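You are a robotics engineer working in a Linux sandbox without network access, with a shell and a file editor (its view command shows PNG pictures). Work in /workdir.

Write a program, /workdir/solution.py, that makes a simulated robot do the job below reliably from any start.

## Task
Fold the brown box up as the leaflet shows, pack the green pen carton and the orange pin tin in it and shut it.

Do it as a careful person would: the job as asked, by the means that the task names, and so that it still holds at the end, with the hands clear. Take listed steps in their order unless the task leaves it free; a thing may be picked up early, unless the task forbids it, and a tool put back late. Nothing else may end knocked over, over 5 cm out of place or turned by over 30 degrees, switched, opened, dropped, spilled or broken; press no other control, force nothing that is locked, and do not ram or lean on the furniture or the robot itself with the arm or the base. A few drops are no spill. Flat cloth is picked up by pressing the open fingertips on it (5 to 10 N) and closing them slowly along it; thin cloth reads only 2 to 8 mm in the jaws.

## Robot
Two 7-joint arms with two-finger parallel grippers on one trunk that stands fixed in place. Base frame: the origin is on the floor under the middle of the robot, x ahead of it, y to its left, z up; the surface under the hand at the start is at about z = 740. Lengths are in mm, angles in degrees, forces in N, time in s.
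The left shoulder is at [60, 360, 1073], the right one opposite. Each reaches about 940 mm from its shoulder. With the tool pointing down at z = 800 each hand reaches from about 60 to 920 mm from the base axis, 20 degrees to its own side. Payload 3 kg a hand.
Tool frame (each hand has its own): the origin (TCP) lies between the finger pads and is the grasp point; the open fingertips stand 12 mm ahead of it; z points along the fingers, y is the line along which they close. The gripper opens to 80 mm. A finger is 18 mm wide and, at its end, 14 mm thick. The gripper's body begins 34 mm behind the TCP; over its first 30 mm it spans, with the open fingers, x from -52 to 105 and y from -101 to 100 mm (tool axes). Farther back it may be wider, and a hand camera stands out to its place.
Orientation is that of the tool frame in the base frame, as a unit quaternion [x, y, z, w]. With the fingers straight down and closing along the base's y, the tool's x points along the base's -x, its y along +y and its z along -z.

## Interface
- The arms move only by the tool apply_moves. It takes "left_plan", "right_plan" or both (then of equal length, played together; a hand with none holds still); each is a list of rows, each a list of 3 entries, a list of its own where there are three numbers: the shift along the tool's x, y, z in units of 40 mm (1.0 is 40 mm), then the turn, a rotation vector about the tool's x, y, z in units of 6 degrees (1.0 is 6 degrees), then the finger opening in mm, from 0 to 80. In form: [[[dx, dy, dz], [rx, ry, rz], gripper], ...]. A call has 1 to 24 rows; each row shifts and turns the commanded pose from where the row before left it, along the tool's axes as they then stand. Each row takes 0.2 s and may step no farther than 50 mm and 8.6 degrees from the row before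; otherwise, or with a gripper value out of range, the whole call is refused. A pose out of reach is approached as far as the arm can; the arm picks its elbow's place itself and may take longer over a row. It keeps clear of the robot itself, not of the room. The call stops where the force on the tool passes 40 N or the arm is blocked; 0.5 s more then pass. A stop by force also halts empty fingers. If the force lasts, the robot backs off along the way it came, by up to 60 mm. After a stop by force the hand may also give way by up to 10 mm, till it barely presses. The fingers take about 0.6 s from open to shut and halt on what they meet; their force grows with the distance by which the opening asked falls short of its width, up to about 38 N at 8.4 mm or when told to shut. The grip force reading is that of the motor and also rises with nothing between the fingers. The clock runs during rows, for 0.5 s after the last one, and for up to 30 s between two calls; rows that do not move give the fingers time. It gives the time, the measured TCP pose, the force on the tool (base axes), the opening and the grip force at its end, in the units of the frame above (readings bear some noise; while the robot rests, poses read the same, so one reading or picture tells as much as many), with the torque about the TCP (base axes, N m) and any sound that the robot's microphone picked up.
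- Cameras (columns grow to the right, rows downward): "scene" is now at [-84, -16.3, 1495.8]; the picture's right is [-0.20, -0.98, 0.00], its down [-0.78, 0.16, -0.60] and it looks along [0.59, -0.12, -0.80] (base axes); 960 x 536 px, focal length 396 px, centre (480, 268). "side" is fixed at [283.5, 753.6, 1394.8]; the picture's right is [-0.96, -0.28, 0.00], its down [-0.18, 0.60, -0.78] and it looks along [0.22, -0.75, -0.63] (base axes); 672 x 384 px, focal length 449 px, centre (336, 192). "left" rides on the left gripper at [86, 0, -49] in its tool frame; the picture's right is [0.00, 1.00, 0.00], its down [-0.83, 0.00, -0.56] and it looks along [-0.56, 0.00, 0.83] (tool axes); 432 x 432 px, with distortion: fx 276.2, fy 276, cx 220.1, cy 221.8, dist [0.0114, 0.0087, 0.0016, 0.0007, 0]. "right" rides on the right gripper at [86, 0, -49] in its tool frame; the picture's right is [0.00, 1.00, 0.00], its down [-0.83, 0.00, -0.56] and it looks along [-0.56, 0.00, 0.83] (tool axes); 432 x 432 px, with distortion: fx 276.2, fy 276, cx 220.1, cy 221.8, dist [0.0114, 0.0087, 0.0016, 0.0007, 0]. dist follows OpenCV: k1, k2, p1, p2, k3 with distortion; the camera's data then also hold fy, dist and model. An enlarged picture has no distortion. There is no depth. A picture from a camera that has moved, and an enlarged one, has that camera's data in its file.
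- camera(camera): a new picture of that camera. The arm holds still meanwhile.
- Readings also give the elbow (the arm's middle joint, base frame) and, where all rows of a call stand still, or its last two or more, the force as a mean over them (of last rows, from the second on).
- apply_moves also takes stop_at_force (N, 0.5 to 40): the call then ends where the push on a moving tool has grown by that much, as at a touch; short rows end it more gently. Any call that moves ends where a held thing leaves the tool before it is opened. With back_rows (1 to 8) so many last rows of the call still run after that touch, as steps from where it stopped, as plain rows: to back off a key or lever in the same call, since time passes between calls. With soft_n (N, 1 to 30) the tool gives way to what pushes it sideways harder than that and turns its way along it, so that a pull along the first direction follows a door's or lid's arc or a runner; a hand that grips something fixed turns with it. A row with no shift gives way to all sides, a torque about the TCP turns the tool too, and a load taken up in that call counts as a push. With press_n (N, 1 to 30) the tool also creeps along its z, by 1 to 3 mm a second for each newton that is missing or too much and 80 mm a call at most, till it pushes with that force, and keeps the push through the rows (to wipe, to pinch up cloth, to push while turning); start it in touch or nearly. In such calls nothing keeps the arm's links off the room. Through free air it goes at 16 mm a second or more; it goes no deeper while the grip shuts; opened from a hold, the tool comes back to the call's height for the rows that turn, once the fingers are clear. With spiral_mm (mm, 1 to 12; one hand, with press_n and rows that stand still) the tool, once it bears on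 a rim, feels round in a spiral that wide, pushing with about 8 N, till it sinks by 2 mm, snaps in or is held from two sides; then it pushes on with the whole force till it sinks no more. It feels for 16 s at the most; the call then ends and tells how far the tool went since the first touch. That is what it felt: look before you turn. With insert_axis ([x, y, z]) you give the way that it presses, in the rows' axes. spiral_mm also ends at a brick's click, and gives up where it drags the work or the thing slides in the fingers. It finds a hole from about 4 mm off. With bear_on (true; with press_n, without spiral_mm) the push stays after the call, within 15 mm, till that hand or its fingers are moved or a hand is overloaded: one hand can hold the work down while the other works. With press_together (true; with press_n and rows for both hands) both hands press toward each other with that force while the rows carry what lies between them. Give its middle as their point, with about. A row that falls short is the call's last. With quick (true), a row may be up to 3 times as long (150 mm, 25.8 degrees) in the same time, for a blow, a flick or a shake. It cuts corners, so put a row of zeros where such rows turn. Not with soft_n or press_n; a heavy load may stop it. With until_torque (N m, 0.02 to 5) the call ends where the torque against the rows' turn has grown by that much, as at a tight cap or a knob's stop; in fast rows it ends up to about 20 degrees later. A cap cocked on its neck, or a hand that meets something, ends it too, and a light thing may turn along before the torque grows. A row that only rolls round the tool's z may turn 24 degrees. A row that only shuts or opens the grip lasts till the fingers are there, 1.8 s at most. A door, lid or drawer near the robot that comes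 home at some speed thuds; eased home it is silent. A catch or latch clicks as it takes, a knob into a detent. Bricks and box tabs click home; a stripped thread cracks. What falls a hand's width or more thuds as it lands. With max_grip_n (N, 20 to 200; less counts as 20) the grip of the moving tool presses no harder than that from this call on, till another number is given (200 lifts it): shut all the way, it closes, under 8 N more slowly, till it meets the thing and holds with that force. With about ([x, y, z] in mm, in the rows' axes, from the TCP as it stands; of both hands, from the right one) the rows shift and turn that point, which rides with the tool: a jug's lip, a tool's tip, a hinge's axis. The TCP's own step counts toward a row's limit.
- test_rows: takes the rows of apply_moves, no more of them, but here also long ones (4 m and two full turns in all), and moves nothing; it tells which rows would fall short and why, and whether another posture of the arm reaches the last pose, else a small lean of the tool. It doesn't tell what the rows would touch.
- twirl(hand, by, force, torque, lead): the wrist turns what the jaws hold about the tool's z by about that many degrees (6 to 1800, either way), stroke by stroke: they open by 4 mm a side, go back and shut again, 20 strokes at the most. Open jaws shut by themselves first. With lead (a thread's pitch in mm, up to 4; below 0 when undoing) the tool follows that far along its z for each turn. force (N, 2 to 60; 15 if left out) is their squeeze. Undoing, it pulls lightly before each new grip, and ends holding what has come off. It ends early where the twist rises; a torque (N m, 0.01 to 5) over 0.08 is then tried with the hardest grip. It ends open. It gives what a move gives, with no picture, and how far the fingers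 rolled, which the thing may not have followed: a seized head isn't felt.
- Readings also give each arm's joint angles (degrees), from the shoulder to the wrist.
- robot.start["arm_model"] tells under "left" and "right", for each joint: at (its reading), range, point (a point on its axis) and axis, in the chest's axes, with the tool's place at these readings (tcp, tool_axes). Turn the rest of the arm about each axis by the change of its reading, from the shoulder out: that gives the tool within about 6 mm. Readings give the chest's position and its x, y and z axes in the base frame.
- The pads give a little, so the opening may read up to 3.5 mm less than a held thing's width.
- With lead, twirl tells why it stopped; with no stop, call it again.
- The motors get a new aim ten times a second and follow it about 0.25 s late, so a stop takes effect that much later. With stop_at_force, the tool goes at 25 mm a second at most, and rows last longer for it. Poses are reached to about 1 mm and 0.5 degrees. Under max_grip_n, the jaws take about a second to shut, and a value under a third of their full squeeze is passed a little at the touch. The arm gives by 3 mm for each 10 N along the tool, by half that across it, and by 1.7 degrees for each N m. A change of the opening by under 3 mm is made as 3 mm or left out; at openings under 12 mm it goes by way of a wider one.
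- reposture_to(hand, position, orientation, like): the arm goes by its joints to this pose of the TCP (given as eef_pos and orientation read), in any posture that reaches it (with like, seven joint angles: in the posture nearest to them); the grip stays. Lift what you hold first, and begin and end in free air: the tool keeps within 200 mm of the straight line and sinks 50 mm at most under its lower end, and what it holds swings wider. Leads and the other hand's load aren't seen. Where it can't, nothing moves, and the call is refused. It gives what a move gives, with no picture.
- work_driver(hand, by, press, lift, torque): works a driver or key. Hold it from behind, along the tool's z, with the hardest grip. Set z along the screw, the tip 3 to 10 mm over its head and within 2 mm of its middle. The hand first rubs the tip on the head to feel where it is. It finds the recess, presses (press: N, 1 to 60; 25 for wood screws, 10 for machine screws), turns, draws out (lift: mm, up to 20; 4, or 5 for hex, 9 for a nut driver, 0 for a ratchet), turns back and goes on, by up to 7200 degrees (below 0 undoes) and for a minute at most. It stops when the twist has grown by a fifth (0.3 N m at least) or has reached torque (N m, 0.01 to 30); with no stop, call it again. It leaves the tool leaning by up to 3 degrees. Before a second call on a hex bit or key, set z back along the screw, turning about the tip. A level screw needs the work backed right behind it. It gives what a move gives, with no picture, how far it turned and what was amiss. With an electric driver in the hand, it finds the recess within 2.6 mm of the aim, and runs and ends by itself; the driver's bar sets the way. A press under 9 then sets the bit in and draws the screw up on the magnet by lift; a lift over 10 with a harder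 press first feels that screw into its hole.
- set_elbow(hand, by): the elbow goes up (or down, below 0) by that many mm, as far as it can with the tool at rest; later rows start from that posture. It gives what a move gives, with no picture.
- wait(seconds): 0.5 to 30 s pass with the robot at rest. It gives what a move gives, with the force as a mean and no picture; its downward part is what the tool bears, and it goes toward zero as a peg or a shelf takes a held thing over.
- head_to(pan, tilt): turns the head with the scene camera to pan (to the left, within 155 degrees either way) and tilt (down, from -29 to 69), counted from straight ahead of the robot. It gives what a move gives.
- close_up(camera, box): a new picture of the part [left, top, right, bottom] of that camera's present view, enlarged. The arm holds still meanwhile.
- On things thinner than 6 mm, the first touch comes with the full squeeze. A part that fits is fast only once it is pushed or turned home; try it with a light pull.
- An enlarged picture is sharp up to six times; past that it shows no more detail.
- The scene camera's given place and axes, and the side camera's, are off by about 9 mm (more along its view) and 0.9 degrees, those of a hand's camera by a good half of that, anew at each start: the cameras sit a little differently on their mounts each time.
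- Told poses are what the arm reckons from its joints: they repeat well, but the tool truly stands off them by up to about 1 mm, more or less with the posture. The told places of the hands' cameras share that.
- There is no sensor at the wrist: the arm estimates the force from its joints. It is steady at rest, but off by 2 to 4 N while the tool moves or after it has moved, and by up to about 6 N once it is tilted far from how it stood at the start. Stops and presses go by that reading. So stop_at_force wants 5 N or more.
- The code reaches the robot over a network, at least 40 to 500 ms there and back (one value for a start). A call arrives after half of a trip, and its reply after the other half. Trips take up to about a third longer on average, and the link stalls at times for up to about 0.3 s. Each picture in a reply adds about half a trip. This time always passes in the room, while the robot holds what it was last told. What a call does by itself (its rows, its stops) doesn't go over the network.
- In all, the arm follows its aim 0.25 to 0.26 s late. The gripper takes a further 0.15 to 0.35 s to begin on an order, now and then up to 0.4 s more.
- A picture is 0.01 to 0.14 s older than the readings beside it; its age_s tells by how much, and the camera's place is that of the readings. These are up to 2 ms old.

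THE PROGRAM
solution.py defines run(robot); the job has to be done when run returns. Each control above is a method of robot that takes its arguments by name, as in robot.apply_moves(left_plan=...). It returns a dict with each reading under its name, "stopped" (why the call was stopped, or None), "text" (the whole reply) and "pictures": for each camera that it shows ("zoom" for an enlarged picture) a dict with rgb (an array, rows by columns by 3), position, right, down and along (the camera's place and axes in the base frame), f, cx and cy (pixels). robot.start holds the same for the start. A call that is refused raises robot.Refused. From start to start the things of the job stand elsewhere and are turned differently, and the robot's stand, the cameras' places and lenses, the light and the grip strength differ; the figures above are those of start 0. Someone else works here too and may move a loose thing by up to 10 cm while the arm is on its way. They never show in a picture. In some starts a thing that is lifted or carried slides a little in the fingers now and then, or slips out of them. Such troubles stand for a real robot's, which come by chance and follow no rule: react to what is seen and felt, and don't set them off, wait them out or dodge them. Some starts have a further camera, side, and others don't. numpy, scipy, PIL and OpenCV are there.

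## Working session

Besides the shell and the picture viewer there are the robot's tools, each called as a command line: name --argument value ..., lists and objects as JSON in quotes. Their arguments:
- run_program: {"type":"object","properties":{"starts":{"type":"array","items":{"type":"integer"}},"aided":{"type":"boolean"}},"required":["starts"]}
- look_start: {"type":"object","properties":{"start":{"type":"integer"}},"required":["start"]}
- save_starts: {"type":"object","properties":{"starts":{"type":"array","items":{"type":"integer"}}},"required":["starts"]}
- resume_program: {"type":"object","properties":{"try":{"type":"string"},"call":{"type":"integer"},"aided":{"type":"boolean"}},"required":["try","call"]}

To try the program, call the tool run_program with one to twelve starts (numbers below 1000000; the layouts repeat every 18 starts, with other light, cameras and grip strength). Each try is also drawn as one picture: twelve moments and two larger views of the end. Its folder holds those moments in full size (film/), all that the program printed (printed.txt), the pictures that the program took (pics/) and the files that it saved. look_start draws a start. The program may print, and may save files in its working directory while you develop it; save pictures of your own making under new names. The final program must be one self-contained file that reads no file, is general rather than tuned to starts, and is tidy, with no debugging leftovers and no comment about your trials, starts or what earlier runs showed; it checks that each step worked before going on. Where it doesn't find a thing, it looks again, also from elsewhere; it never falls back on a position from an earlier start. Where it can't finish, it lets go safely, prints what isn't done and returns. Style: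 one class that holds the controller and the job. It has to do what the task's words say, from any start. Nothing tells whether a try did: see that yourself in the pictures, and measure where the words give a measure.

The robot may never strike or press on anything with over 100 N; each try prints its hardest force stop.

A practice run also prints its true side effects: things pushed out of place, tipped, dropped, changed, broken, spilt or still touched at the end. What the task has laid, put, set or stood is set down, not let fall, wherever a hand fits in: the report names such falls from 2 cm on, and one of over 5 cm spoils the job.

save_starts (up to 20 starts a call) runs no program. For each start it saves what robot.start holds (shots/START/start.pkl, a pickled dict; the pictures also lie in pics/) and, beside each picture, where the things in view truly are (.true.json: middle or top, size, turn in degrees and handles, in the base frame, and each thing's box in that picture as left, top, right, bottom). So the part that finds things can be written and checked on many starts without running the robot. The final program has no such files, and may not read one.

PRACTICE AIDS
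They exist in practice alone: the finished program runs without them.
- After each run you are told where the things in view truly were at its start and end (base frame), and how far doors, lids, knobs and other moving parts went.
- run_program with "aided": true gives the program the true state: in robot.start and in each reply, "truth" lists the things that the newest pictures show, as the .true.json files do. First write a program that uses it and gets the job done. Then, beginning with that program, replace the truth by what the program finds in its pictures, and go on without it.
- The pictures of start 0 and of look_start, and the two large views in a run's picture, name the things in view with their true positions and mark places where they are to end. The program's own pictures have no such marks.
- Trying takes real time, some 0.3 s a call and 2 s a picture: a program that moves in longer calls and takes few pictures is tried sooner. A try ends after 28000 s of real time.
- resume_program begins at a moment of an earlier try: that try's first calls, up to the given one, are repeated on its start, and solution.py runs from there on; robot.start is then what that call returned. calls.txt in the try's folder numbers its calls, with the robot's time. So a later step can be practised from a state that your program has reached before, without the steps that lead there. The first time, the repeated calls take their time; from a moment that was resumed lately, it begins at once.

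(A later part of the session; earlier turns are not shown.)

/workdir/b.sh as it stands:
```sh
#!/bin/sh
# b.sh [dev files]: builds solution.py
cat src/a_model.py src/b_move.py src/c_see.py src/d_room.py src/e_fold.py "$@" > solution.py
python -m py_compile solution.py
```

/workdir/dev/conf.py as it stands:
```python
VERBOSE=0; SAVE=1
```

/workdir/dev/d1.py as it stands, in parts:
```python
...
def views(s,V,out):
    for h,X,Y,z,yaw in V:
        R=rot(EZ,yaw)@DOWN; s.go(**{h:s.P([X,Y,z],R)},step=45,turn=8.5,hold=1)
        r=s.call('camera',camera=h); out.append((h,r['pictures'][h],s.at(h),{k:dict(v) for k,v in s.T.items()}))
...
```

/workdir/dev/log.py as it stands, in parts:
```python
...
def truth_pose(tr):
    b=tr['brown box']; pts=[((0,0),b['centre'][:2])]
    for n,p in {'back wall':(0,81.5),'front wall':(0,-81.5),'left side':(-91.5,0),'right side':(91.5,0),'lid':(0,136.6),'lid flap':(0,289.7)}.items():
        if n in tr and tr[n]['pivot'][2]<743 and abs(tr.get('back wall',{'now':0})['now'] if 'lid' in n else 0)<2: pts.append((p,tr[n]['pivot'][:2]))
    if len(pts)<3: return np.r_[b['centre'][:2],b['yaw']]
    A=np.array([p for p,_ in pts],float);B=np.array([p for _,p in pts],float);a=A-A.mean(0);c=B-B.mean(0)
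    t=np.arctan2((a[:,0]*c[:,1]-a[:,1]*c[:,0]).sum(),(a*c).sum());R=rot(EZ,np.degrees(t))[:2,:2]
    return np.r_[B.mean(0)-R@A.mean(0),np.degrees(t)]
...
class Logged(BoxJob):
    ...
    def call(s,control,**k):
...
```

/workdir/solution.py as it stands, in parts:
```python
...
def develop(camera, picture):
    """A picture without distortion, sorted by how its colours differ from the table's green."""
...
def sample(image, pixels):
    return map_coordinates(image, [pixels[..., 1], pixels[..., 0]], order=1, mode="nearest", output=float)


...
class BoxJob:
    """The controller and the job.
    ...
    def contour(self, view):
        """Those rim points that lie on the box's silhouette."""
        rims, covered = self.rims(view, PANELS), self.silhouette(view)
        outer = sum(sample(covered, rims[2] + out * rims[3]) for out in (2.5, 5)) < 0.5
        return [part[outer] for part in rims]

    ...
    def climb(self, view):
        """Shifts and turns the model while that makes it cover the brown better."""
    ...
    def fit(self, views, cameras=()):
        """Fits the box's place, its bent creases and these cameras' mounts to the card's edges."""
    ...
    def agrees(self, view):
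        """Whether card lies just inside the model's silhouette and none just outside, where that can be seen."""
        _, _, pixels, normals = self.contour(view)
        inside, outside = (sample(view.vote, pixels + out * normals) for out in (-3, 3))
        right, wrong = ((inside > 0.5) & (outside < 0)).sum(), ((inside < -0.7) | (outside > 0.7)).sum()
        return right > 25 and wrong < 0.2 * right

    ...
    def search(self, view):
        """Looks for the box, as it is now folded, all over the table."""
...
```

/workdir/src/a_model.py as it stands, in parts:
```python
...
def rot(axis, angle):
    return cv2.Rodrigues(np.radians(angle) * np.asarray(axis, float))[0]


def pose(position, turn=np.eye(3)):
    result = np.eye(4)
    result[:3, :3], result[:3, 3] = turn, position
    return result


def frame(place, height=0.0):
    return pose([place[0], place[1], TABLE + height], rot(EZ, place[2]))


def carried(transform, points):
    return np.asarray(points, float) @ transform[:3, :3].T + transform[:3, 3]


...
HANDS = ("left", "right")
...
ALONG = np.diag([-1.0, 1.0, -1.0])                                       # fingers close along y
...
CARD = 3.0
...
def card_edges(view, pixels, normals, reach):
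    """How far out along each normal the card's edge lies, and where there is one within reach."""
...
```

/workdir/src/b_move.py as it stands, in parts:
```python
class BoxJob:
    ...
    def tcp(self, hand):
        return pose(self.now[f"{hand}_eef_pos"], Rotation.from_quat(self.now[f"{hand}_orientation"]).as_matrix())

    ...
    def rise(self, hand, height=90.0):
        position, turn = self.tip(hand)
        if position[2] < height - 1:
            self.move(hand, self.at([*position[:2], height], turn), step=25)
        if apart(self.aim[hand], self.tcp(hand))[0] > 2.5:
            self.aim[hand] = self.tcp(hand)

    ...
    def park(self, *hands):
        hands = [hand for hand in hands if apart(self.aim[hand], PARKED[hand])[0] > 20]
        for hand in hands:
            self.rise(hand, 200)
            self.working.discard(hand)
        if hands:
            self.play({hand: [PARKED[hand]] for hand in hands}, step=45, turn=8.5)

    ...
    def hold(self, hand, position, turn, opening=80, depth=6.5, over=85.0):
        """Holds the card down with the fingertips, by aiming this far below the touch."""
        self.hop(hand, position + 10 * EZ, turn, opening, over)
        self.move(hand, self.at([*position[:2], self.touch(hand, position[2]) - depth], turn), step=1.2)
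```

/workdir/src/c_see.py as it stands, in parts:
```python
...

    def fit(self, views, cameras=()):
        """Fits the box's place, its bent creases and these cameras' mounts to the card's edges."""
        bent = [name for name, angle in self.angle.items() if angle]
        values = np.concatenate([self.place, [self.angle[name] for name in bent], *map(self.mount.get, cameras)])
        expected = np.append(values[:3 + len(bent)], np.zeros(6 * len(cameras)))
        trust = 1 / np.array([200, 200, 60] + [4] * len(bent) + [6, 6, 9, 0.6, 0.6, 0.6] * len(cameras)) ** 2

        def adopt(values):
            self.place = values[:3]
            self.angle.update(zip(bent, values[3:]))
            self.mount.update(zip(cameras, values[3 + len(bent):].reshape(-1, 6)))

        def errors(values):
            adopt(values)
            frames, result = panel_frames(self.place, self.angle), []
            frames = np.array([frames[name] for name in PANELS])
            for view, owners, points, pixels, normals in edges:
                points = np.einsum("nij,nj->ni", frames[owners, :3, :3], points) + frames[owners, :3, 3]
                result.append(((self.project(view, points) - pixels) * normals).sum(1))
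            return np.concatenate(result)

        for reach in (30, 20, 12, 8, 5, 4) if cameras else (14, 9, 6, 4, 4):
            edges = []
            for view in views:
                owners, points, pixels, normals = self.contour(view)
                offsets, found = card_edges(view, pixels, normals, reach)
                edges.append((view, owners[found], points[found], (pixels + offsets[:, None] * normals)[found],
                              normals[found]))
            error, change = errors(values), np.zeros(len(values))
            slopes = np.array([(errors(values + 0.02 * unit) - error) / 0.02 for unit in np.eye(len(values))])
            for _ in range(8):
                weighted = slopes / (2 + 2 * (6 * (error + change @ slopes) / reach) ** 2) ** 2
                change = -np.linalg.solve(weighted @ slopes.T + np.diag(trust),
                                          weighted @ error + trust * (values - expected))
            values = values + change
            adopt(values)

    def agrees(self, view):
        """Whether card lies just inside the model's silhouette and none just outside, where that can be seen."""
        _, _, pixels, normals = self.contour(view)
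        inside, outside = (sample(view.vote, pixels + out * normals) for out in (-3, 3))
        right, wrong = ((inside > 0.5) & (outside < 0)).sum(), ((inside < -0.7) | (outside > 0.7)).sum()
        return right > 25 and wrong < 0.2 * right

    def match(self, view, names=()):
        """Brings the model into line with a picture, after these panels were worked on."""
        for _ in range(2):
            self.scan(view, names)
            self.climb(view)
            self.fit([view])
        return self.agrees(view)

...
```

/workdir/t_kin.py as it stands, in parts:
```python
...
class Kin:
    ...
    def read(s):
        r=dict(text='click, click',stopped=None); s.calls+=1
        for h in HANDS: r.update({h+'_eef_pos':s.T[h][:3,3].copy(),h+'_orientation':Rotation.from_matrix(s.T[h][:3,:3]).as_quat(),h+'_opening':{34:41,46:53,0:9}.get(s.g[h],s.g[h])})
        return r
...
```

```bash
cd /workdir; cat > dev/x1.py <<'E'
def run(robot):
    j=Logged(robot); j.place=np.array([419.,260.6,-17.5]); j.aim={h:j.tcp(h) for h in HANDS}; j.working={'right'}; j.opening['right']=70
    j.park('right')
    def rep(tag):
        b=j.fresh.get('brown box'); T=j.tcp('left')
        print(tag,'tcp',T[:3,3],'yaw %.1f'%np.degrees(np.arctan2(-T[1,0],-T[0,0])),'F',np.round(j.now['left_contact_force']),'T',np.round(j.now['left_torque'],2),'box',truth_pose(j.fresh) if b else None,(j.now['stopped'] or '')[:70],'t',j.now['t'])
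    def rows(dx,dy,dyaw,n,**k):
        T=j.tcp('left'); sh=T[:3,:3].T@np.array([dx,dy,0.])/n; sh[2]=0
        j.call('apply_moves',left_plan=[[(sh/40).tolist(),[0,0,-dyaw/n/6],j.opening['left']]]*n,**k); rep(f'{dx,dy,dyaw,n,k}')
    def again(turn=ALONG,depth=2.0,opening=80,at=(-25,30)):
        j.aim['left']=j.tcp('left'); j.rise('left',30) if 'left' in j.working else None
        j.call('camera',camera='left')
        if 'brown box' in j.fresh: j.place=truth_pose(j.fresh)
        j.hold('left',np.array([*at,CARD]),turn,opening,depth=depth,over=30); rep('held %s'%depth)
    try:
        again(depth=2.0)
        for i in range(3): rows(0,-8,0,4)
        rows(0,-16,4,8); rows(0,0,5,8)
        again(depth=1.5)
        rows(0,0,0,4,press_n=5); rows(0,-30,0,6,press_n=5); rows(0,0,6,6,press_n=5); rows(30,0,0,6,press_n=5); rows(-30,0,0,6,press_n=5)
        again(depth=1.5)
        rows(0,0,0,4,press_n=9); rows(0,-30,0,6,press_n=9); rows(0,0,6,6,press_n=9); rows(0,30,0,6,press_n=9); rows(40,-40,-10,12,press_n=9);  rows(-40,-20,10,12,press_n=9)
        j.aim['left']=j.tcp('left'); j.rise('left')
    except Exception: print(traceback.format_exc()[-800:])
E
./b.sh dev/log.py dev/x1.py; sed -n 50,56p runs/055_start10/calls.txt | cut -c1-100
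```

```text
50 98.9 s apply_moves
51 100.6 s apply_moves
52 103.9 s apply_moves
53 104.2 s camera
54 105.9 s apply_moves
55 109.2 s apply_moves
56 111.3 s apply_moves
```

resume_program --try "055_start10" --call 53 --aided true

```text
start 10: the program ran to its end; ended at 165 s after 35 calls; force stops 4, the hardest at 40 N; side effects: none; picture: runs/056_start10/film.png
truly, at the start (base frame, mm): brown box middle [418.0, 260.0, 742.0], turned -17.0 degrees; green pen carton middle [424.0, -39.0, 749.0], turned -98.0 degrees; brown box inside top [419.0, 262.0, 743.0], turned -17.0 degrees; orange pin tin middle [518.0, -19.0, 749.0], turned -121.0 degrees; brown box right front ear middle [500.0, 122.0, 742.0], turned to 0.0 degrees (shut 90.0, open 0.0); brown box left back ear middle [337.0, 398.0, 742.0], turned to -0.0 degrees (shut 90.0, open 0.0); brown box back wall middle [451.0, 365.0, 742.0], turned to -0.1 degrees (shut 90.0, open 0.0); brown box left lid wing middle [379.0, 499.0, 742.0], turned to -0.0 degrees (shut 90.0, open 0.0); brown box inner wall middle [368.0, 98.0, 742.0], turned to 0.0 degrees (shut 90.0, open 0.0); brown box wall top middle [377.0, 127.0, 742.0], turned to -0.0 degrees (shut 90.0, open 0.0); brown box lid middle [482.0, 464.0, 742.0], turned to 0.1 degrees (shut 90.0, open 0.0); brown box left side middle [305.0, 296.0, 742.0], turned to -0.0 degrees (shut 90.0, open 0.0); brown box front wall middle [386.0, 156.0, 742.0], turned to 0.0 degrees (shut 90.0, open 0.0); brown box right side middle [532.0, 225.0, 742.0], turned to -0.0 degrees (shut 90.0, open 0.0); brown box right back ear middle [564.0, 328.0, 742.0], turned to -0.0 degrees (shut 90.0, open 0.0); brown box lid flap middle [511.0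, 559.0, 741.0], turned to -0.0 degrees (shut 90.0, open 0.0)
truly, at the end (base frame, mm): brown box middle [408.0, 243.0, 741.0], turned -15.0 degrees; green pen carton middle [732.0, -49.0, 749.0], turned -150.0 degrees; brown box inside top [409.0, 245.0, 743.0], turned -15.0 degrees; orange pin tin middle [600.0, -96.0, 749.0], turned -76.0 degrees; brown box left side middle [293.0, 274.0, 742.0], turned to 0.1 degrees (shut 90.0, open 0.0); brown box back wall middle [436.0, 349.0, 742.0], turned to 0.0 degrees (shut 90.0, open 0.0); brown box front wall middle [380.0, 138.0, 742.0], turned to 0.0 degrees (shut 90.0, open 0.0); brown box left back ear middle [321.0, 378.0, 742.0], turned to 0.1 degrees (shut 90.0, open 0.0); brown box left front ear middle [266.0, 170.0, 742.0], turned to 0.0 degrees (shut 90.0, open 0.0); brown box wall top middle [372.0, 108.0, 742.0], turned to 0.0 degrees (shut 90.0, open 0.0); brown box right side middle [523.0, 213.0, 742.0], turned to 0.1 degrees (shut 90.0, open 0.0); brown box inner wall middle [364.0, 79.0, 742.0], turned to 0.0 degrees (shut 90.0, open 0.0); brown box right back ear middle [551.0, 317.0, 742.0], turned to 0.1 degrees (shut 90.0, open 0.0); brown box right front ear middle [496.0, 109.0, 742.0], turned to 0.0 degrees (shut 90.0, open 0.0); brown box lid middle [463.0, 449.0, 742.0], turned to -0.0 degrees (shut 90.0, open 0.0); brown box left lid wing middle [360.0, 481.0, 742.0], turned to 0.0 degrees (shut 90.0, open 0.0)
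truly, parts that move: brown box right front ear turns from 90 (shut) to 0 (open) degrees: 0 at the start, 0 to 0 on the way, 0 at the end; brown box left back ear turns from 90 (shut) to 0 (open) degrees: -0 at the start, -0 to 0.1 on the way, 0.1 at the end; brown box back wall turns from 90 (shut) to 0 (open) degrees: -0.1 at the start, -0.1 to 0.1 on the way, 0 at the end; brown box left lid wing turns from 90 (shut) to 0 (open) degrees: -0 at the start, -0 to -0 on the way, 0 at the end; brown box inner wall turns from 90 (shut) to 0 (open) degrees: 0 at the start, 0 to 0 on the way, 0 at the end; brown box wall top turns from 90 (shut) to 0 (open) degrees: -0 at the start, -0 to -0 on the way, 0 at the end; brown box lid turns from 90 (shut) to 0 (open) degrees: 0.1 at the start, -0.1 to 0.1 on the way, -0 at the end; brown box left side turns from 90 (shut) to 0 (open) degrees: -0 at the start, -0 to 0.1 on the way, 0.1 at the end
  0.  2.] T [ 0.1 -0.1  0. ] box [418.6 257.9 -17.3] stopped in row 4 (left hand): the force on the tool passed its limit a t 121.0
(0, -8, 0, 4, {}) tcp [404.  281.5 756.2] yaw -17.5 F [-1.  2.  2.] T [-0.1 -0.1 -0.1] box [418.6 257.9 -17.3]  t 122.6
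(0, -8, 0, 4, {}) tcp [403.8 273.8 756.2] yaw -17.5 F [-2.  2. -0.] T [-0.1 -0.3 -0.1] box [418.8 257.9 -17.1]  t 124.2
(0, -16, 4, 8, {}) tcp [404.1 257.7 756.1] yaw -13.8 F [-3.  4. -1.] T [-0.4 -0.3  0. ] box [418.5 257.4 -17.4]  t 126.6
(0, 0, 5, 8, {}) tcp [404.1 257.4 756.2] yaw -8.9 F [-1.  4. -0.] T [-0.3 -0.1 -0.1] box [418.5 257.4 -17.4]  t 129.0
held 1.5 tcp [403.8 293.4 756. ] yaw -17.1 F [-0.  4.  9.] T [-0.3 -0.1 -0. ] box [418.6 257.1 -17.2]  t 135.3
(0, 0, 0, 4, {'press_n': 5}) tcp [403.8 293.5 756. ] yaw -17.1 F [0. 3. 5.] T [-0.3 -0.1 -0.1] box [418.6 257.1 -17.2]  t 136.9
(0, -30, 0, 6, {'press_n': 5}) tcp [404.2 269.9 756.1] yaw -17.1 F [-2.  3. -1.] T [-0.3 -0.2 -0.1] box [419.8 252.2 -17. ] stopped in row 6 (left hand): the force on the tool passed its limit a t 138.9
(0, 0, 6, 6, {'press_n': 5}) tcp [404.1 269.8 755.9] yaw -11.3 F [-0.  0.  3.] T [ 0.1 -0.3 -0.1] box [419.4 252.9 -16.8]  t 140.9
(30, 0, 0, 6, {'press_n': 5}) tcp [434.5 270.1 755.8] yaw -11.0 F [-4.  4.  5.] T [-0.4 -0.4 -0.1] box [427.6 251.5 -16.8]  t 142.9
(-30, 0, 0, 6, {'press_n': 5}) tcp [404.4 270.1 755.9] yaw -11.0 F [-1.  2.  3.] T [-0.1 -0.4 -0.1] box [419.6 251.2 -16.8]  t 144.9
held 1.5 tcp [403.8 286.8 755.6] yaw -16.8 F [-2.  4. 12.] T [-0.2 -0.3 -0. ] box [419.6 251.2 -16.8]  t 151.0
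(0, 0, 0, 4, {'press_n': 9}) tcp [403.8 286.8 755.6] yaw -16.8 F [-2.  4. 11.] T [-0.2 -0.4  0. ] box [419.6 251.2 -16.8]  t 152.6
(0, -30, 0, 6, {'press_n': 9}) tcp [404.1 257.3 755.9] yaw -16.7 F [-1.  4.  8.] T [-0.1  0.  -0. ] box [422.6 241.4 -16.8]  t 154.6
(0, 0, 6, 6, {'press_n': 9}) tcp [403.8 256.  755.8] yaw -11.5 F [-2.  2. 12.] T [-0.3  0.1 -0.3] box [422.9 241.2 -16.3]  t 156.6
(0, 30, 0, 6, {'press_n': 9}) tcp [403.6 285.5 755.7] yaw -11.1 F [-2. -2. 10.] T [-0.  -0.3  0.1] box [422.4 257.2 -16.8]  t 158.6
(40, -40, -10, 12, {'press_n': 9}) tcp [412.4 277.5 756. ] yaw -13.0 F [-1.  2.  1.] T [-0.1 -0.3  0. ] box [428.1 252.9 -17.1] stopped in row 5 (left hand): the force on the tool passed its limit a t 160.2
(-40, -20, 10, 12, {'press_n': 9}) tcp [377.5 257.3 755.9] yaw -4.2 F [-1.  1.  1.] T [-0.  -0.3  0.2] box [408.2 243.3 -14.9] stopped in row 12 (left hand): the force on the tool passed its limit  t 163.5
```

```bash
cd /workdir; ./b.sh dev/log.py; cat t_vis.py | head -50; cat t_plan.py; sed -n 1,72p dev/kin.py | grep -n "def \|^[A-Z]" 
```

```text
import pickle,sys,time,numpy as np,cv2
from v1 import truth_pose
exec(''.join(open('src/'+f).read() for f in('a_model.py','b_move.py','c_see.py')))
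np.set_printoptions(precision=1,suppress=True,linewidth=200)
class Fake:
    def __init__(s): s.start=pickle.load(open('shots/0/start.pkl','rb'))
def overlay(j,v,rgb):
    im=rgb.copy()
    for p in j.rims(v,PANELS)[2]: cv2.circle(im,tuple(np.round(p).astype(int)),0,(0,0,255),1)
    for p in j.contour(v)[2]: cv2.circle(im,tuple(np.round(p).astype(int)),1,(255,0,0),1)
    return im
if __name__=='__main__':
  for st in(2,6,9):
    j=BoxJob(Fake()); D=pickle.load(open(f'runs/048_start{st}/views.pkl','rb')); V=[develop(c,p) for c,p,_,_ in D]; tr=D[0][3]; tp=truth_pose(tr)
    t=time.time(); ok=j.search(V[0]); print(st,ok,j.place-tp,'%.1fs'%(time.time()-t))
    j.climb(V[1]); print(j.place-tp); W=[V[i] for i in(0,1,2,4,5,6,8)]; j.fit(W,list(j.mount)); print(j.place-tp,[bool(j.agrees(v)) for v in V],j.mount)
    j.overview=lambda:V[0]; j.survey(); print({n:j.goods[n]-[*tr[n]['centre'][:2],tr[n]['yaw']] for n in GOODS})
    for v in V[1:]:
        print('   ',v.camera,[(n[:3],(p-[*tr[n]['centre'][:2],tr[n]['yaw']]),bool(ex)) for n in GOODS for p,ex in[j.spot(v,n)] if p is not None])
  ims=[]
  for run in('049','050'):
    D=pickle.load(open(f'runs/{run}_start9/views.pkl','rb')); tr={}
    for d in D: tr.update(d[3])
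    tp=truth_pose(tr); A={n:tr[n]['now'] for n in j.angle}; print(tp,A)
    for c,p,_,_ in D:
        v=develop(c,p); j.place=tp+[8,-9,3]; j.angle={n:(0. if abs(a)<1 else a+3) for n,a in A.items()}
        names=['left front ear','right side'] if run=='049' else ['left back ear','right back ear']
        for n in names: j.angle[n]=0.
        t=time.time(); ok=j.match(v,names); print(c,ok,j.place-tp,{n:round(j.angle[n]-A[n]) for n in A if abs(j.angle[n]-A[n])>2},'%.1fs'%(time.time()-t),[(n[:3],(q-[*tr[n]['centre'][:2],tr[n]['yaw']]),bool(ex)) for n in GOODS for q,ex in[j.spot(v,n)] if q is not None]); ims.append(overlay(j,v,p['rgb']))
  cv2.imwrite('m0.png',np.vstack([np.hstack(ims[i:i+4]) for i in range(0,16,4)])[...,::-1])
import pickle,sys,time,json,numpy as np,cv2
exec(open('solution.py').read())
np.set_printoptions(precision=0,suppress=True,linewidth=200)
class Fake:
    def __init__(s,i): s.start=pickle.load(open(f'shots/{i}/start.pkl','rb'))
def setup(i):
    j=BoxJob(Fake(i)); v=develop('scene',j.robot.start['pictures']['scene']); tr={t['name']:t for t in json.load(open(f'shots/{i}/pics/000_scene.true.json'))['things']}
    ok=j.search(v); tp=np.array([*tr['brown box']['centre'][:2],tr['brown box']['yaw']]); err=j.place-tp
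    # shift the camera so that the blank lies where it truly does
    v.pose=frame(tp)@np.linalg.inv(frame(j.place))@v.pose; j.place=tp
    j.overview=lambda *a:v; j.survey(); return j,v,tr,ok,err
if __name__=='__main__':
  ims=[]
  for i in range(18):
    j,v,tr,ok,err=setup(i); t=time.time(); R=j.route('left side'); dt=time.time()-t; area=j.swept(R)
    print(i,ok,err,j.place,end=' | '); last=j.place
    for n,p in R.items():
        if p is not last: print(p,end=' ')
        print(''.join(w[0] for w in n.split()),'%.0f'%j.margin(n,p),end=' '); last=p
    im=np.dstack([j.from_above(v,j.robot.start['pictures']['scene']['rgb'][...,c]) for c in(2,1,0)]).astype('u1'); im[j.clear<0]=im[j.clear<0]//2+np.array([0,0,120],'u1'); im[abs(j.support)<4]=(255,255,0); im[abs(area)<4]=(255,0,255)
    for n in GOODS:
        if n not in j.goods: print('NO',n,end=''); continue
        e=np.hypot(*(j.goods[n][:2]-tr[n]['centre'][:2])); print('| e%.0f'%e,end=' ')
        if least(area,j.goods[n],GOODS[n].outline)<5:
            j.pick=lambda n:0; j.locate=lambda n:0
            def put(n,p,*a,**k): j.goods[n]=p
            j.put=put; g=j.goods[n]; j.put_aside(n,R); p=j.goods[n]
            print(p,'%.0f %.0f %.0f'%(least(area,p,GOODS[n].outline),least(j.support,p,GOODS[n].outline),j.grasp_margin(n,p[None],R['lid'])[0]),end='')
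        cv2.polylines(im,[cv2.convexHull(cells(spread(j.goods[n],GOODS[n].outline)).astype('i4'))],True,(0,255,255),1)
    print()
    for n,p in R.items(): cv2.polylines(im,[cells(spread(p,band(91,-81,81))).astype('i4')],True,(255,255,255) if n in STAGES[0] else (0,0,0),1)
    im=np.ascontiguousarray(im.transpose(1,0,2)[::-1,::-1]); cv2.putText(im,str(i),(3,20),0,.7,(0,255,255),2); ims.append(im)
  cv2.imwrite('m0.png',np.vstack([np.hstack(ims[i:i+4]) for i in range(0,16,4)]+[np.hstack(ims[16:]+[ims[0]*0]*2)])); print(dt)
1:DH=[(0,0,333),(0,-90,0),(0,90,316),(82.5,90,0),(-82.5,-90,384),(0,90,0),(88,90,0)]
2:LIM=np.array([[-164,164],[-99,99],[-164,164],[6,174],[-164,164],[-33,179],[-209,119.]])
3:SG=np.array([1,1,1,-1,1,-1,1.]); OF=np.array([0,0,0,0,0,180,45.])
4:MIR=np.diag([1,-1,1,1.])
5:TOOL=pose([0,0,207],rot(EZ,135))
6:def links(h,j):
14:def fk(h,j):
18:CAPS={'l4':(3,[0,0,0],[-82,110,0],62),'fore':(4,[0,0,-260],[0,10,-190],58),'br':(4,[0,45,-170],[0,80,-30],38),'disc':(4,[0,45,0],[0,80,0],50),
21:def caps(h,j):
26:def segdist(A,B,C,D):
31:def clear(jl,jr):
35:def jac(h,j):
39:def ik(h,T,j,it=30):
47:def ik3(h,T,j3,j0=None):
58:def swivel(h,j):
62:def iks(h,T,sw,j0=None):
```

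```bash
cd /workdir; cat > t_cal.py <<'E'
import pickle,sys,time,numpy as np,cv2
exec(open('solution.py').read())
class Fake:
    def __init__(s): s.start=pickle.load(open('shots/0/start.pkl','rb'))
def overlay(j,v,rgb,reach=5):
    im=cv2.resize(rgb,None,fx=1,fy=1).copy()
    _,_,px,nr=j.contour(v); inside,outside=(sample(v.vote,px+o*nr) for o in(-3,3)); wrong=(inside<-.7)|(outside>.7); right=(inside>.5)&(outside<0)
    for p,w,r in zip(px,wrong,right): cv2.circle(im,tuple(np.round(p).astype(int)),1,(255,0,0) if w else (0,255,0) if r else (0,0,255),1)
    return im
def load(run):
    D=pickle.load(open(f'runs/{run}/views.pkl','rb')); return D
def und(p): 
    K=np.array([[p["f"],0,p["cx"]],[0,p.get("fy",p["f"]),p["cy"]],[0,0,1]]); return cv2.undistort(p['rgb'],K,np.array(p['dist'],float)) if 'dist' in p else p['rgb']
if __name__=='__main__':
    D=load(sys.argv[1]); a=int(sys.argv[2]); j=BoxJob(Fake()); V=[develop(d[1],d[2]) for d in D[a:a+7]]; tr={}
    for d in D[a:a+7]: tr.update(d[3])
    tp=truth_pose(tr); j.search(V[0]); j.climb(V[-3]); j.fit(V,list(j.mount)); print(j.place-tp,j.mount,[bool(j.agrees(v)) for v in V])
    ims=[overlay(j,v,und(d[2])) for v,d in zip(V[1:],D[a+1:])]
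    cv2.imwrite('m0.png',np.vstack([np.hstack(ims[:3]),np.hstack(ims[3:])])[...,::-1])
E
python t_cal.py 055_start0 7; python t_cal.py 055_start0 0
```

```text
[ 0.5 -0.3  0.1] {'scene': array([ -0.3,   0.1, -12.1,   0.4,  -0.6,   0.2]), 'left': array([ 1.8,  4. ,  4.1, -0.1,  0.1,  0.1]), 'right': array([ 2.2,  4.8, 21.4, -0.2, -0.1, -0.7])} [True, True, True, True, True, True, True]
[-0.9  1.5  0.1] {'scene': array([ -2.3,   0.7, -11.8,   0.4,  -0.5,   0.1]), 'left': array([ 0.5,  2.6,  3.5, -0.1,  0. ,  0.1]), 'right': array([ 3.8,  2.1, 20.2, -0.4, -0. , -0.7])} [True, True, True, True, False, True, True]
```

View /workdir/m0.png

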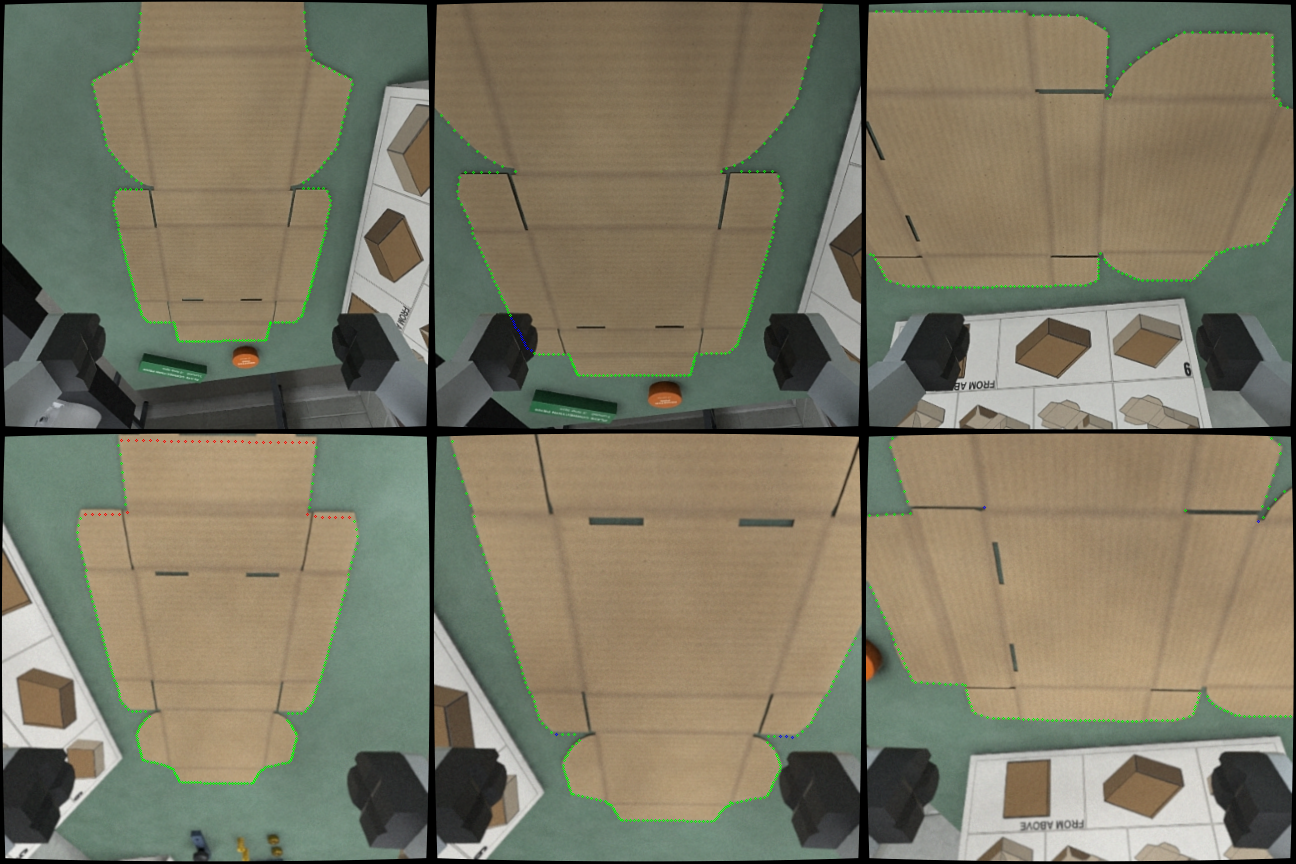

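```bash
cd /workdir; cat > t_cal2.py <<'E'
from t_cal import *
import inspect,textwrap
src=open('src/c_see.py').read(); a=src.index('    def fit('); b=src.index('    def agrees'); base=textwrap.dedent(src[a:b])
variants={'old':[],
 'cauchy':[("slopes / (2 + 2 * (6 * (error + change @ slopes) / reach) ** 2) ** 2","slopes / (4 + 4 * (5 * (error + change @ slopes) / reach) ** 2)"),("[6, 6, 9, 0.6","[6, 6, 15, 0.6")],
 'gm3':[("(6 * (error","(3 * (error"),("[6, 6, 9, 0.6","[6, 6, 15, 0.6"),("(30, 20, 12, 8, 5, 4)","(30, 25, 20, 16, 12, 9, 6, 4, 4)")],
 'gm6':[("[6, 6, 9, 0.6","[6, 6, 15, 0.6"),("(30, 20, 12, 8, 5, 4)","(36, 30, 25, 20, 16, 12, 9, 6, 4, 4)")]}
for run,a,b in(('055_start0',0,14),('055_start0',7,14),('055_start10',0,7),('052_start9',0,7)):
    D=load(run); V=[develop(d[1],d[2]) for d in D[a:a+7]]; tr={}
    for d in D[a:a+7]: tr.update(d[3])
    tp=truth_pose(tr); later=[(develop(d[1],d[2]),d[3],d[5]) for d in D[b:] if d[1]!='scene' and 'brown box' in d[3] and len(d[3])>8][:14:2]
    for name,subs in variants.items():
        s=base
        for x,y in subs: assert x in s; s=s.replace(x,y)
        ns=dict(globals()); exec(s,ns); j=BoxJob(Fake()); j.fit=ns['fit'].__get__(j)
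        j.search(V[0]); j.climb(V[-3]); j.fit(V,list(j.mount)); print(run,a,name,j.place-tp,j.mount['left'],j.mount['right'],sum(bool(j.agrees(v)) for v in V),end=' | ')
        E=[]
        for v,t,ang in later:
            j.place=truth_pose(t)+[2,2,.5]; j.angle={n:(t[n]['now'] if n in t and abs(t[n]['now'])>1 else ang[n]) for n in ang}; j.match(v); E.append(j.place-truth_pose(t))
        print(np.mean(E,0),np.std(E,0),len(E))
E
python t_cal2.py
```

```text
055_start0 0 old [-0.9  1.5  0.1] [ 0.5  2.6  3.5 -0.1  0.   0.1] [ 3.8  2.1 20.2 -0.4 -0.  -0.7] 6 | [-2.1 -1.8  0.1] [0.9 1.7 0.1] 7
055_start0 0 cauchy [-0.4  1.   0.2] [ 0.6  2.9  3.9 -0.1  0.1 -0. ] [ 3.   3.6 21.2 -0.3 -0.  -0.8] 7 | [-1.4 -1.5  0.2] [0.7 0.8 0.1] 7
055_start0 0 gm3 [-0.6  1.3  0.1] [ 0.5  2.8  3.7 -0.1  0.1  0. ] [ 3.4  2.7 20.6 -0.4 -0.  -0.7] 6 | [-1.7 -1.8  0.1] [0.8 1.3 0.1] 7
055_start0 0 gm6 [-0.9  1.5  0.1] [ 0.5  2.6  3.5 -0.1  0.   0.1] [ 3.8  2.1 20.2 -0.4 -0.  -0.7] 6 | [-2.1 -1.9  0.1] [0.9 1.7 0.1] 7
055_start0 7 old [ 0.5 -0.3  0.1] [ 1.8  4.   4.1 -0.1  0.1  0.1] [ 2.2  4.8 21.4 -0.2 -0.1 -0.7] 7 | [-0.2 -1.5  0. ] [0.7 0.4 0.1] 7
055_start0 7 cauchy [0.3 0.3 0.2] [ 0.9  3.4  3.9 -0.1  0.1 -0.1] [ 2.4  4.7 21.6 -0.2 -0.  -0.8] 7 | [-0.6 -1.3  0.2] [0.8 0.3 0.1] 7
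055_start0 7 gm3 [-0.3  1.2  0.1] [ 0.2  2.9  3.5 -0.1  0.1  0. ] [ 3.3  3.2 20.7 -0.3 -0.  -0.7] 7 | [-1.5 -1.7  0.1] [0.8 1.1 0.1] 7
055_start0 7 gm6 [-0.6  1.4  0.1] [ 0.2  2.6  3.3 -0.1  0.1  0.1] [ 3.4  2.6 20.4 -0.4 -0.  -0.7] 6 | [-1.9 -1.8  0. ] [0.8 1.4 0.1] 7
055_start10 0 old [ 0.6  0.4 -0.3] [-2.1  1.4 -1.2  0.1 -0.2  0. ] [ 4.6 -1.5  2.9  0.1  0.1 -0.4] 7 | [ 1.2  0.3 -0.3] [0.9 0.1 0.1] 7
055_start10 0 cauchy [ 0.6  0.4 -0.3] [-2.2  1.4 -1.2  0.1 -0.2  0. ] [ 4.6 -1.8  3.   0.1  0.1 -0.4] 7 | [ 1.1  0.3 -0.3] [0.7 0.2 0.1] 7
055_start10 0 gm3 [ 0.6  0.4 -0.3] [-2.1  1.4 -1.2  0.1 -0.2  0. ] [ 4.6 -1.8  3.   0.1  0.1 -0.4] 7 | [ 1.1  0.3 -0.3] [0.7 0.2 0.1] 7
055_start10 0 gm6 [ 0.6  0.4 -0.3] [-2.1  1.4 -1.3  0.1 -0.2  0. ] [ 4.5 -1.5  2.9  0.1  0.1 -0.4] 7 | [ 1.2  0.3 -0.3] [0.9 0.1 0.1] 7
052_start9 0 old [0.4 0.5 0.2] [ 2.2  8.4  0.5  0.1  0.1 -0.4] [ -1.4   3.1 -14.1   0.2   0.8  -0.3] 7 | [-1.6 -0.3  0.8] [4.7 2.3 1.5] 7
052_start9 0 cauchy [0.5 0.5 0.3] [ 2.1  8.6  0.5  0.2  0.1 -0.5] [ -2.    2.9 -13.9   0.1   0.8  -0.3] 7 | [-1.6 -0.4  0.8] [4.8 2.5 1.5] 7
052_start9 0 gm3 [0.5 0.5 0.3] [ 2.2  8.5  0.5  0.2  0.1 -0.5] [ -1.9   2.9 -13.9   0.2   0.8  -0.3] 7 | [-1.6 -0.4  0.8] [4.9 2.5 1.5] 7
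052_start9 0 gm6 [0.4 0.5 0.2] [ 2.2  8.4  0.5  0.1  0.1 -0.4] [ -1.5   3.1 -14.1   0.2   0.8  -0.3] 7 | [-1.6 -0.3  0.8] [4.7 2.3 1.5] 7
```

```bash
cd /workdir; cat > t_cal3.py <<'E'
from t_cal import *
for run,b in(('055_start0',14),('055_start10',7),('052_start9',7)):
  D=load(run); tr={}
  for d in D[:b]: tr.update(d[3])
  tp=truth_pose(tr)
  j=BoxJob(Fake()); VV=[develop(d[1],d[2]) for d in D[b-7:b]]; j.search(VV[0]); j.climb(VV[-3]); j.fit(VV,list(j.mount))
  for cam in HANDS:
    P=[d[2] for d in D[:b] if d[1]==cam]; V=[develop(cam,p) for p in P]; print(run,cam,{k:np.round(P[0][k],4).tolist() for k in('f','fy','cx','cy','dist')},[round(p.get('age_s',0),2) for p in P])
    E=[]
    for v in V:
        o,pts,px,nr=j.contour(v); off,f=card_edges(v,px,nr,10); E.append((v,carried(frame((0,0,0),CARD/2),pts[f]),(px+off[:,None]*nr)[f],nr[f]))
    def res(x,mode):
        out=[]
        for v,pts,px,nr in E:
            cam_=v.pose@pose(x[:3],rot(x[3:6],1)); w=carried(frame(tp+x[11:14])@np.linalg.inv(frame((0,0,0))),pts); r=(w-cam_[:3,3])@cam_[:3,:3]; u=r[:,:2]/r[:,2:]
            y=x[6:11]*mode; u=u*(1+y[4]/100*(u**2).sum(1,keepdims=True))*(1+np.array([y[0],y[0]+y[1]])/100); p=u*[v.lens[0,0],v.lens[1,1]]+v.lens[:2,2]+y[2:4]
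            out.append(((p-px)*nr).sum(1)+x[14])
        return np.concatenate(out+[x[6:11]*.01,x[11:14]*3])
    for mode in([0,0,0,0,0],[1,0,0,0,0],[0,0,0,0,1],[1,1,1,1,1]):
        r=least_squares(res,np.r_[j.mount[cam],np.zeros(9)],args=(np.array(mode),),loss='soft_l1'); print('   ',mode,r.x[:6],r.x[6:11],r.x[11:14],'bias %.2f'%r.x[14],'rms %.2f med %.2f'%(np.sqrt(np.mean(r.fun**2)),np.median(abs(r.fun))))
E
python t_cal3.py
```

```text
055_start0 left {'f': 276.2, 'fy': 276.0, 'cx': 220.1, 'cy': 221.8, 'dist': [0.0114, 0.0087, 0.0016, 0.0007, 0.0]} [0.04, 0.03, 0.02, 0.03, 0.03, 0.03]
    [0, 0, 0, 0, 0] [ 0.5  2.8  4.1 -0.1  0.   0.1] [ 0. -0. -0. -0. -0.] [-0.6  1.8  0. ] bias -0.25 rms 0.58 med 0.19
    [1, 0, 0, 0, 0] [ 0.1  2.1  1.8 -0.2  0.1  0.1] [ 1.  0. -0. -0.  0.] [-0.6  1.7  0.1] bias -0.41 rms 0.56 med 0.19
    [0, 0, 0, 0, 1] [ 0.5  2.8  3.3 -0.1  0.   0.1] [ 0.   0.   0.  -0.   0.6] [-0.5  1.8  0.1] bias -0.18 rms 0.57 med 0.19
    [1, 1, 1, 1, 1] [-0.1  1.6 -0.2 -0.5  0.   0.1] [ 1.4  0.2 -0.6  1.   0.4] [-0.6  1.7  0.1] bias -0.43 rms 0.53 med 0.15
055_start0 right {'f': 276.2, 'fy': 276.0, 'cx': 220.1, 'cy': 221.8, 'dist': [0.0114, 0.0087, 0.0016, 0.0007, 0.0]} [0.04, 0.04, 0.05, 0.03, 0.02, 0.04]
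    [0, 0, 0, 0, 0] [ 1.6  6.  22.5 -0.  -0.1 -0.5] [-0.  0. -0. -0.  0.] [ 1.  -1.4 -0.1] bias -0.25 rms 0.53 med 0.18
    [1, 0, 0, 0, 0] [ 1.8  5.6 21.3 -0.1 -0.1 -0.5] [ 0.5 -0.   0.  -0.  -0. ] [ 1.  -1.3 -0.1] bias -0.34 rms 0.52 med 0.19
    [0, 0, 0, 0, 1] [ 1.6  6.  22.3 -0.  -0.1 -0.5] [-0.   0.  -0.  -0.   0.1] [ 1.  -1.4 -0.1] bias -0.24 rms 0.53 med 0.18
    [1, 1, 1, 1, 1] [ 2.2  3.  18.6 -0.5 -0.1 -0.5] [ 1.2  0.6  0.4 -0.4  0.1] [ 0.8 -1.  -0.2] bias -0.25 rms 0.48 med 0.16
055_start10 left {'f': 276.2, 'fy': 276.0, 'cx': 220.1, 'cy': 221.8, 'dist': [0.0114, 0.0087, 0.0016, 0.0007, 0.0]} [0.04, 0.04, 0.03]
    [0, 0, 0, 0, 0] [-2.3  1.6 -0.8  0.2 -0.2  0.1] [-0.  0.  0.  0. -0.] [ 0.3  0.3 -0.4] bias -0.10 rms 0.60 med 0.19
    [1, 0, 0, 0, 0] [-2.6  0.8 -3.3  0.  -0.2  0. ] [ 1.  0. -0.  0.  0.] [ 0.4  0.1 -0.3] bias -0.27 rms 0.57 med 0.18
    [0, 0, 0, 0, 1] [-2.3  1.6 -0.3  0.2 -0.2  0.1] [ 0.   0.  -0.   0.  -0.3] [ 0.3  0.3 -0.4] bias -0.15 rms 0.60 med 0.19
    [1, 1, 1, 1, 1] [-2.8  0.4 -3.7 -0.1 -0.3  0.1] [ 1.2  0.2 -0.5  0.4 -0.3] [ 0.3  0.1 -0.3] bias -0.30 rms 0.56 med 0.17
055_start10 right {'f': 276.2, 'fy': 276.0, 'cx': 220.1, 'cy': 221.8, 'dist': [0.0114, 0.0087, 0.0016, 0.0007, 0.0]} [0.05, 0.03, 0.04]
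    [0, 0, 0, 0, 0] [ 4.4 -2.   3.8  0.1  0.2 -0.6] [-0.  0.  0.  0.  0.] [ 0.5  0.3 -0. ] bias -0.29 rms 0.66 med 0.24
    [1, 0, 0, 0, 0] [ 4.6 -2.5  2.1 -0.   0.2 -0.6] [ 0.6 -0.   0.   0.  -0. ] [ 0.5  0.3 -0. ] bias -0.39 rms 0.66 med 0.22
    [0, 0, 0, 0, 1] [ 4.4 -2.   3.4  0.1  0.2 -0.6] [-0.  -0.   0.  -0.   0.2] [ 0.5  0.3 -0. ] bias -0.26 rms 0.66 med 0.24
    [1, 1, 1, 1, 1] [ 5.  -2.   0.  -0.3  0.3 -0.8] [ 1.1 -0.1  1.   2.   0.4] [0.5 0.3 0.1] bias -0.41 rms 0.62 med 0.16
052_start9 left {'f': 276.2, 'fy': 276.0, 'cx': 220.1, 'cy': 221.8, 'dist': [0.0114, 0.0087, 0.0016, 0.0007, 0.0]} [0.04, 0.03, 0.03]
    [0, 0, 0, 0, 0] [ 2.1  8.6  0.8  0.2  0.1 -0.4] [ 0.  0. -0. -0. -0.] [0.2 0.3 0.1] bias -0.13 rms 0.63 med 0.22
    [1, 0, 0, 0, 0] [ 1.8  8.2 -0.7  0.1  0.1 -0.4] [ 0.7 -0.   0.  -0.   0. ] [0.3 0.2 0.2] bias -0.34 rms 0.62 med 0.22
    [0, 0, 0, 0, 1] [ 2.1  8.7  1.1  0.2  0.1 -0.3] [ 0.   0.  -0.  -0.  -0.2] [0.1 0.3 0.1] bias -0.16 rms 0.63 med 0.22
    [1, 1, 1, 1, 1] [ 1.7  6.7 -0.8  0.  -0.1 -0.4] [ 0.4  0.5 -1.  -0.7  0.3] [0.3 0.3 0.2] bias -0.25 rms 0.58 med 0.17
052_start9 right {'f': 276.2, 'fy': 276.0, 'cx': 220.1, 'cy': 221.8, 'dist': [0.0114, 0.0087, 0.0016, 0.0007, 0.0]} [0.04, 0.04, 0.02]
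    [0, 0, 0, 0, 0] [ -2.7   3.  -13.2   0.1   0.9  -0.1] [-0.  0.  0. -0. -0.] [0.7 1.  0.1] bias -0.20 rms 0.44 med 0.18
    [1, 0, 0, 0, 0] [ -2.5   2.8 -13.8   0.1   0.8  -0.1] [ 0.3  0.  -0.  -0.   0. ] [0.7 1.  0.1] bias -0.24 rms 0.44 med 0.18
    [0, 0, 0, 0, 1] [ -2.6   3.  -13.8   0.1   0.8  -0.1] [-0.   0.   0.   0.   0.4] [0.7 1.1 0.1] bias -0.15 rms 0.43 med 0.18
    [1, 1, 1, 1, 1] [ -2.2   0.9 -16.9  -0.3   0.8  -0.1] [1.  0.4 0.1 0.6 0.2] [0.5 1.2 0. ] bias -0.23 rms 0.42 med 0.16
```

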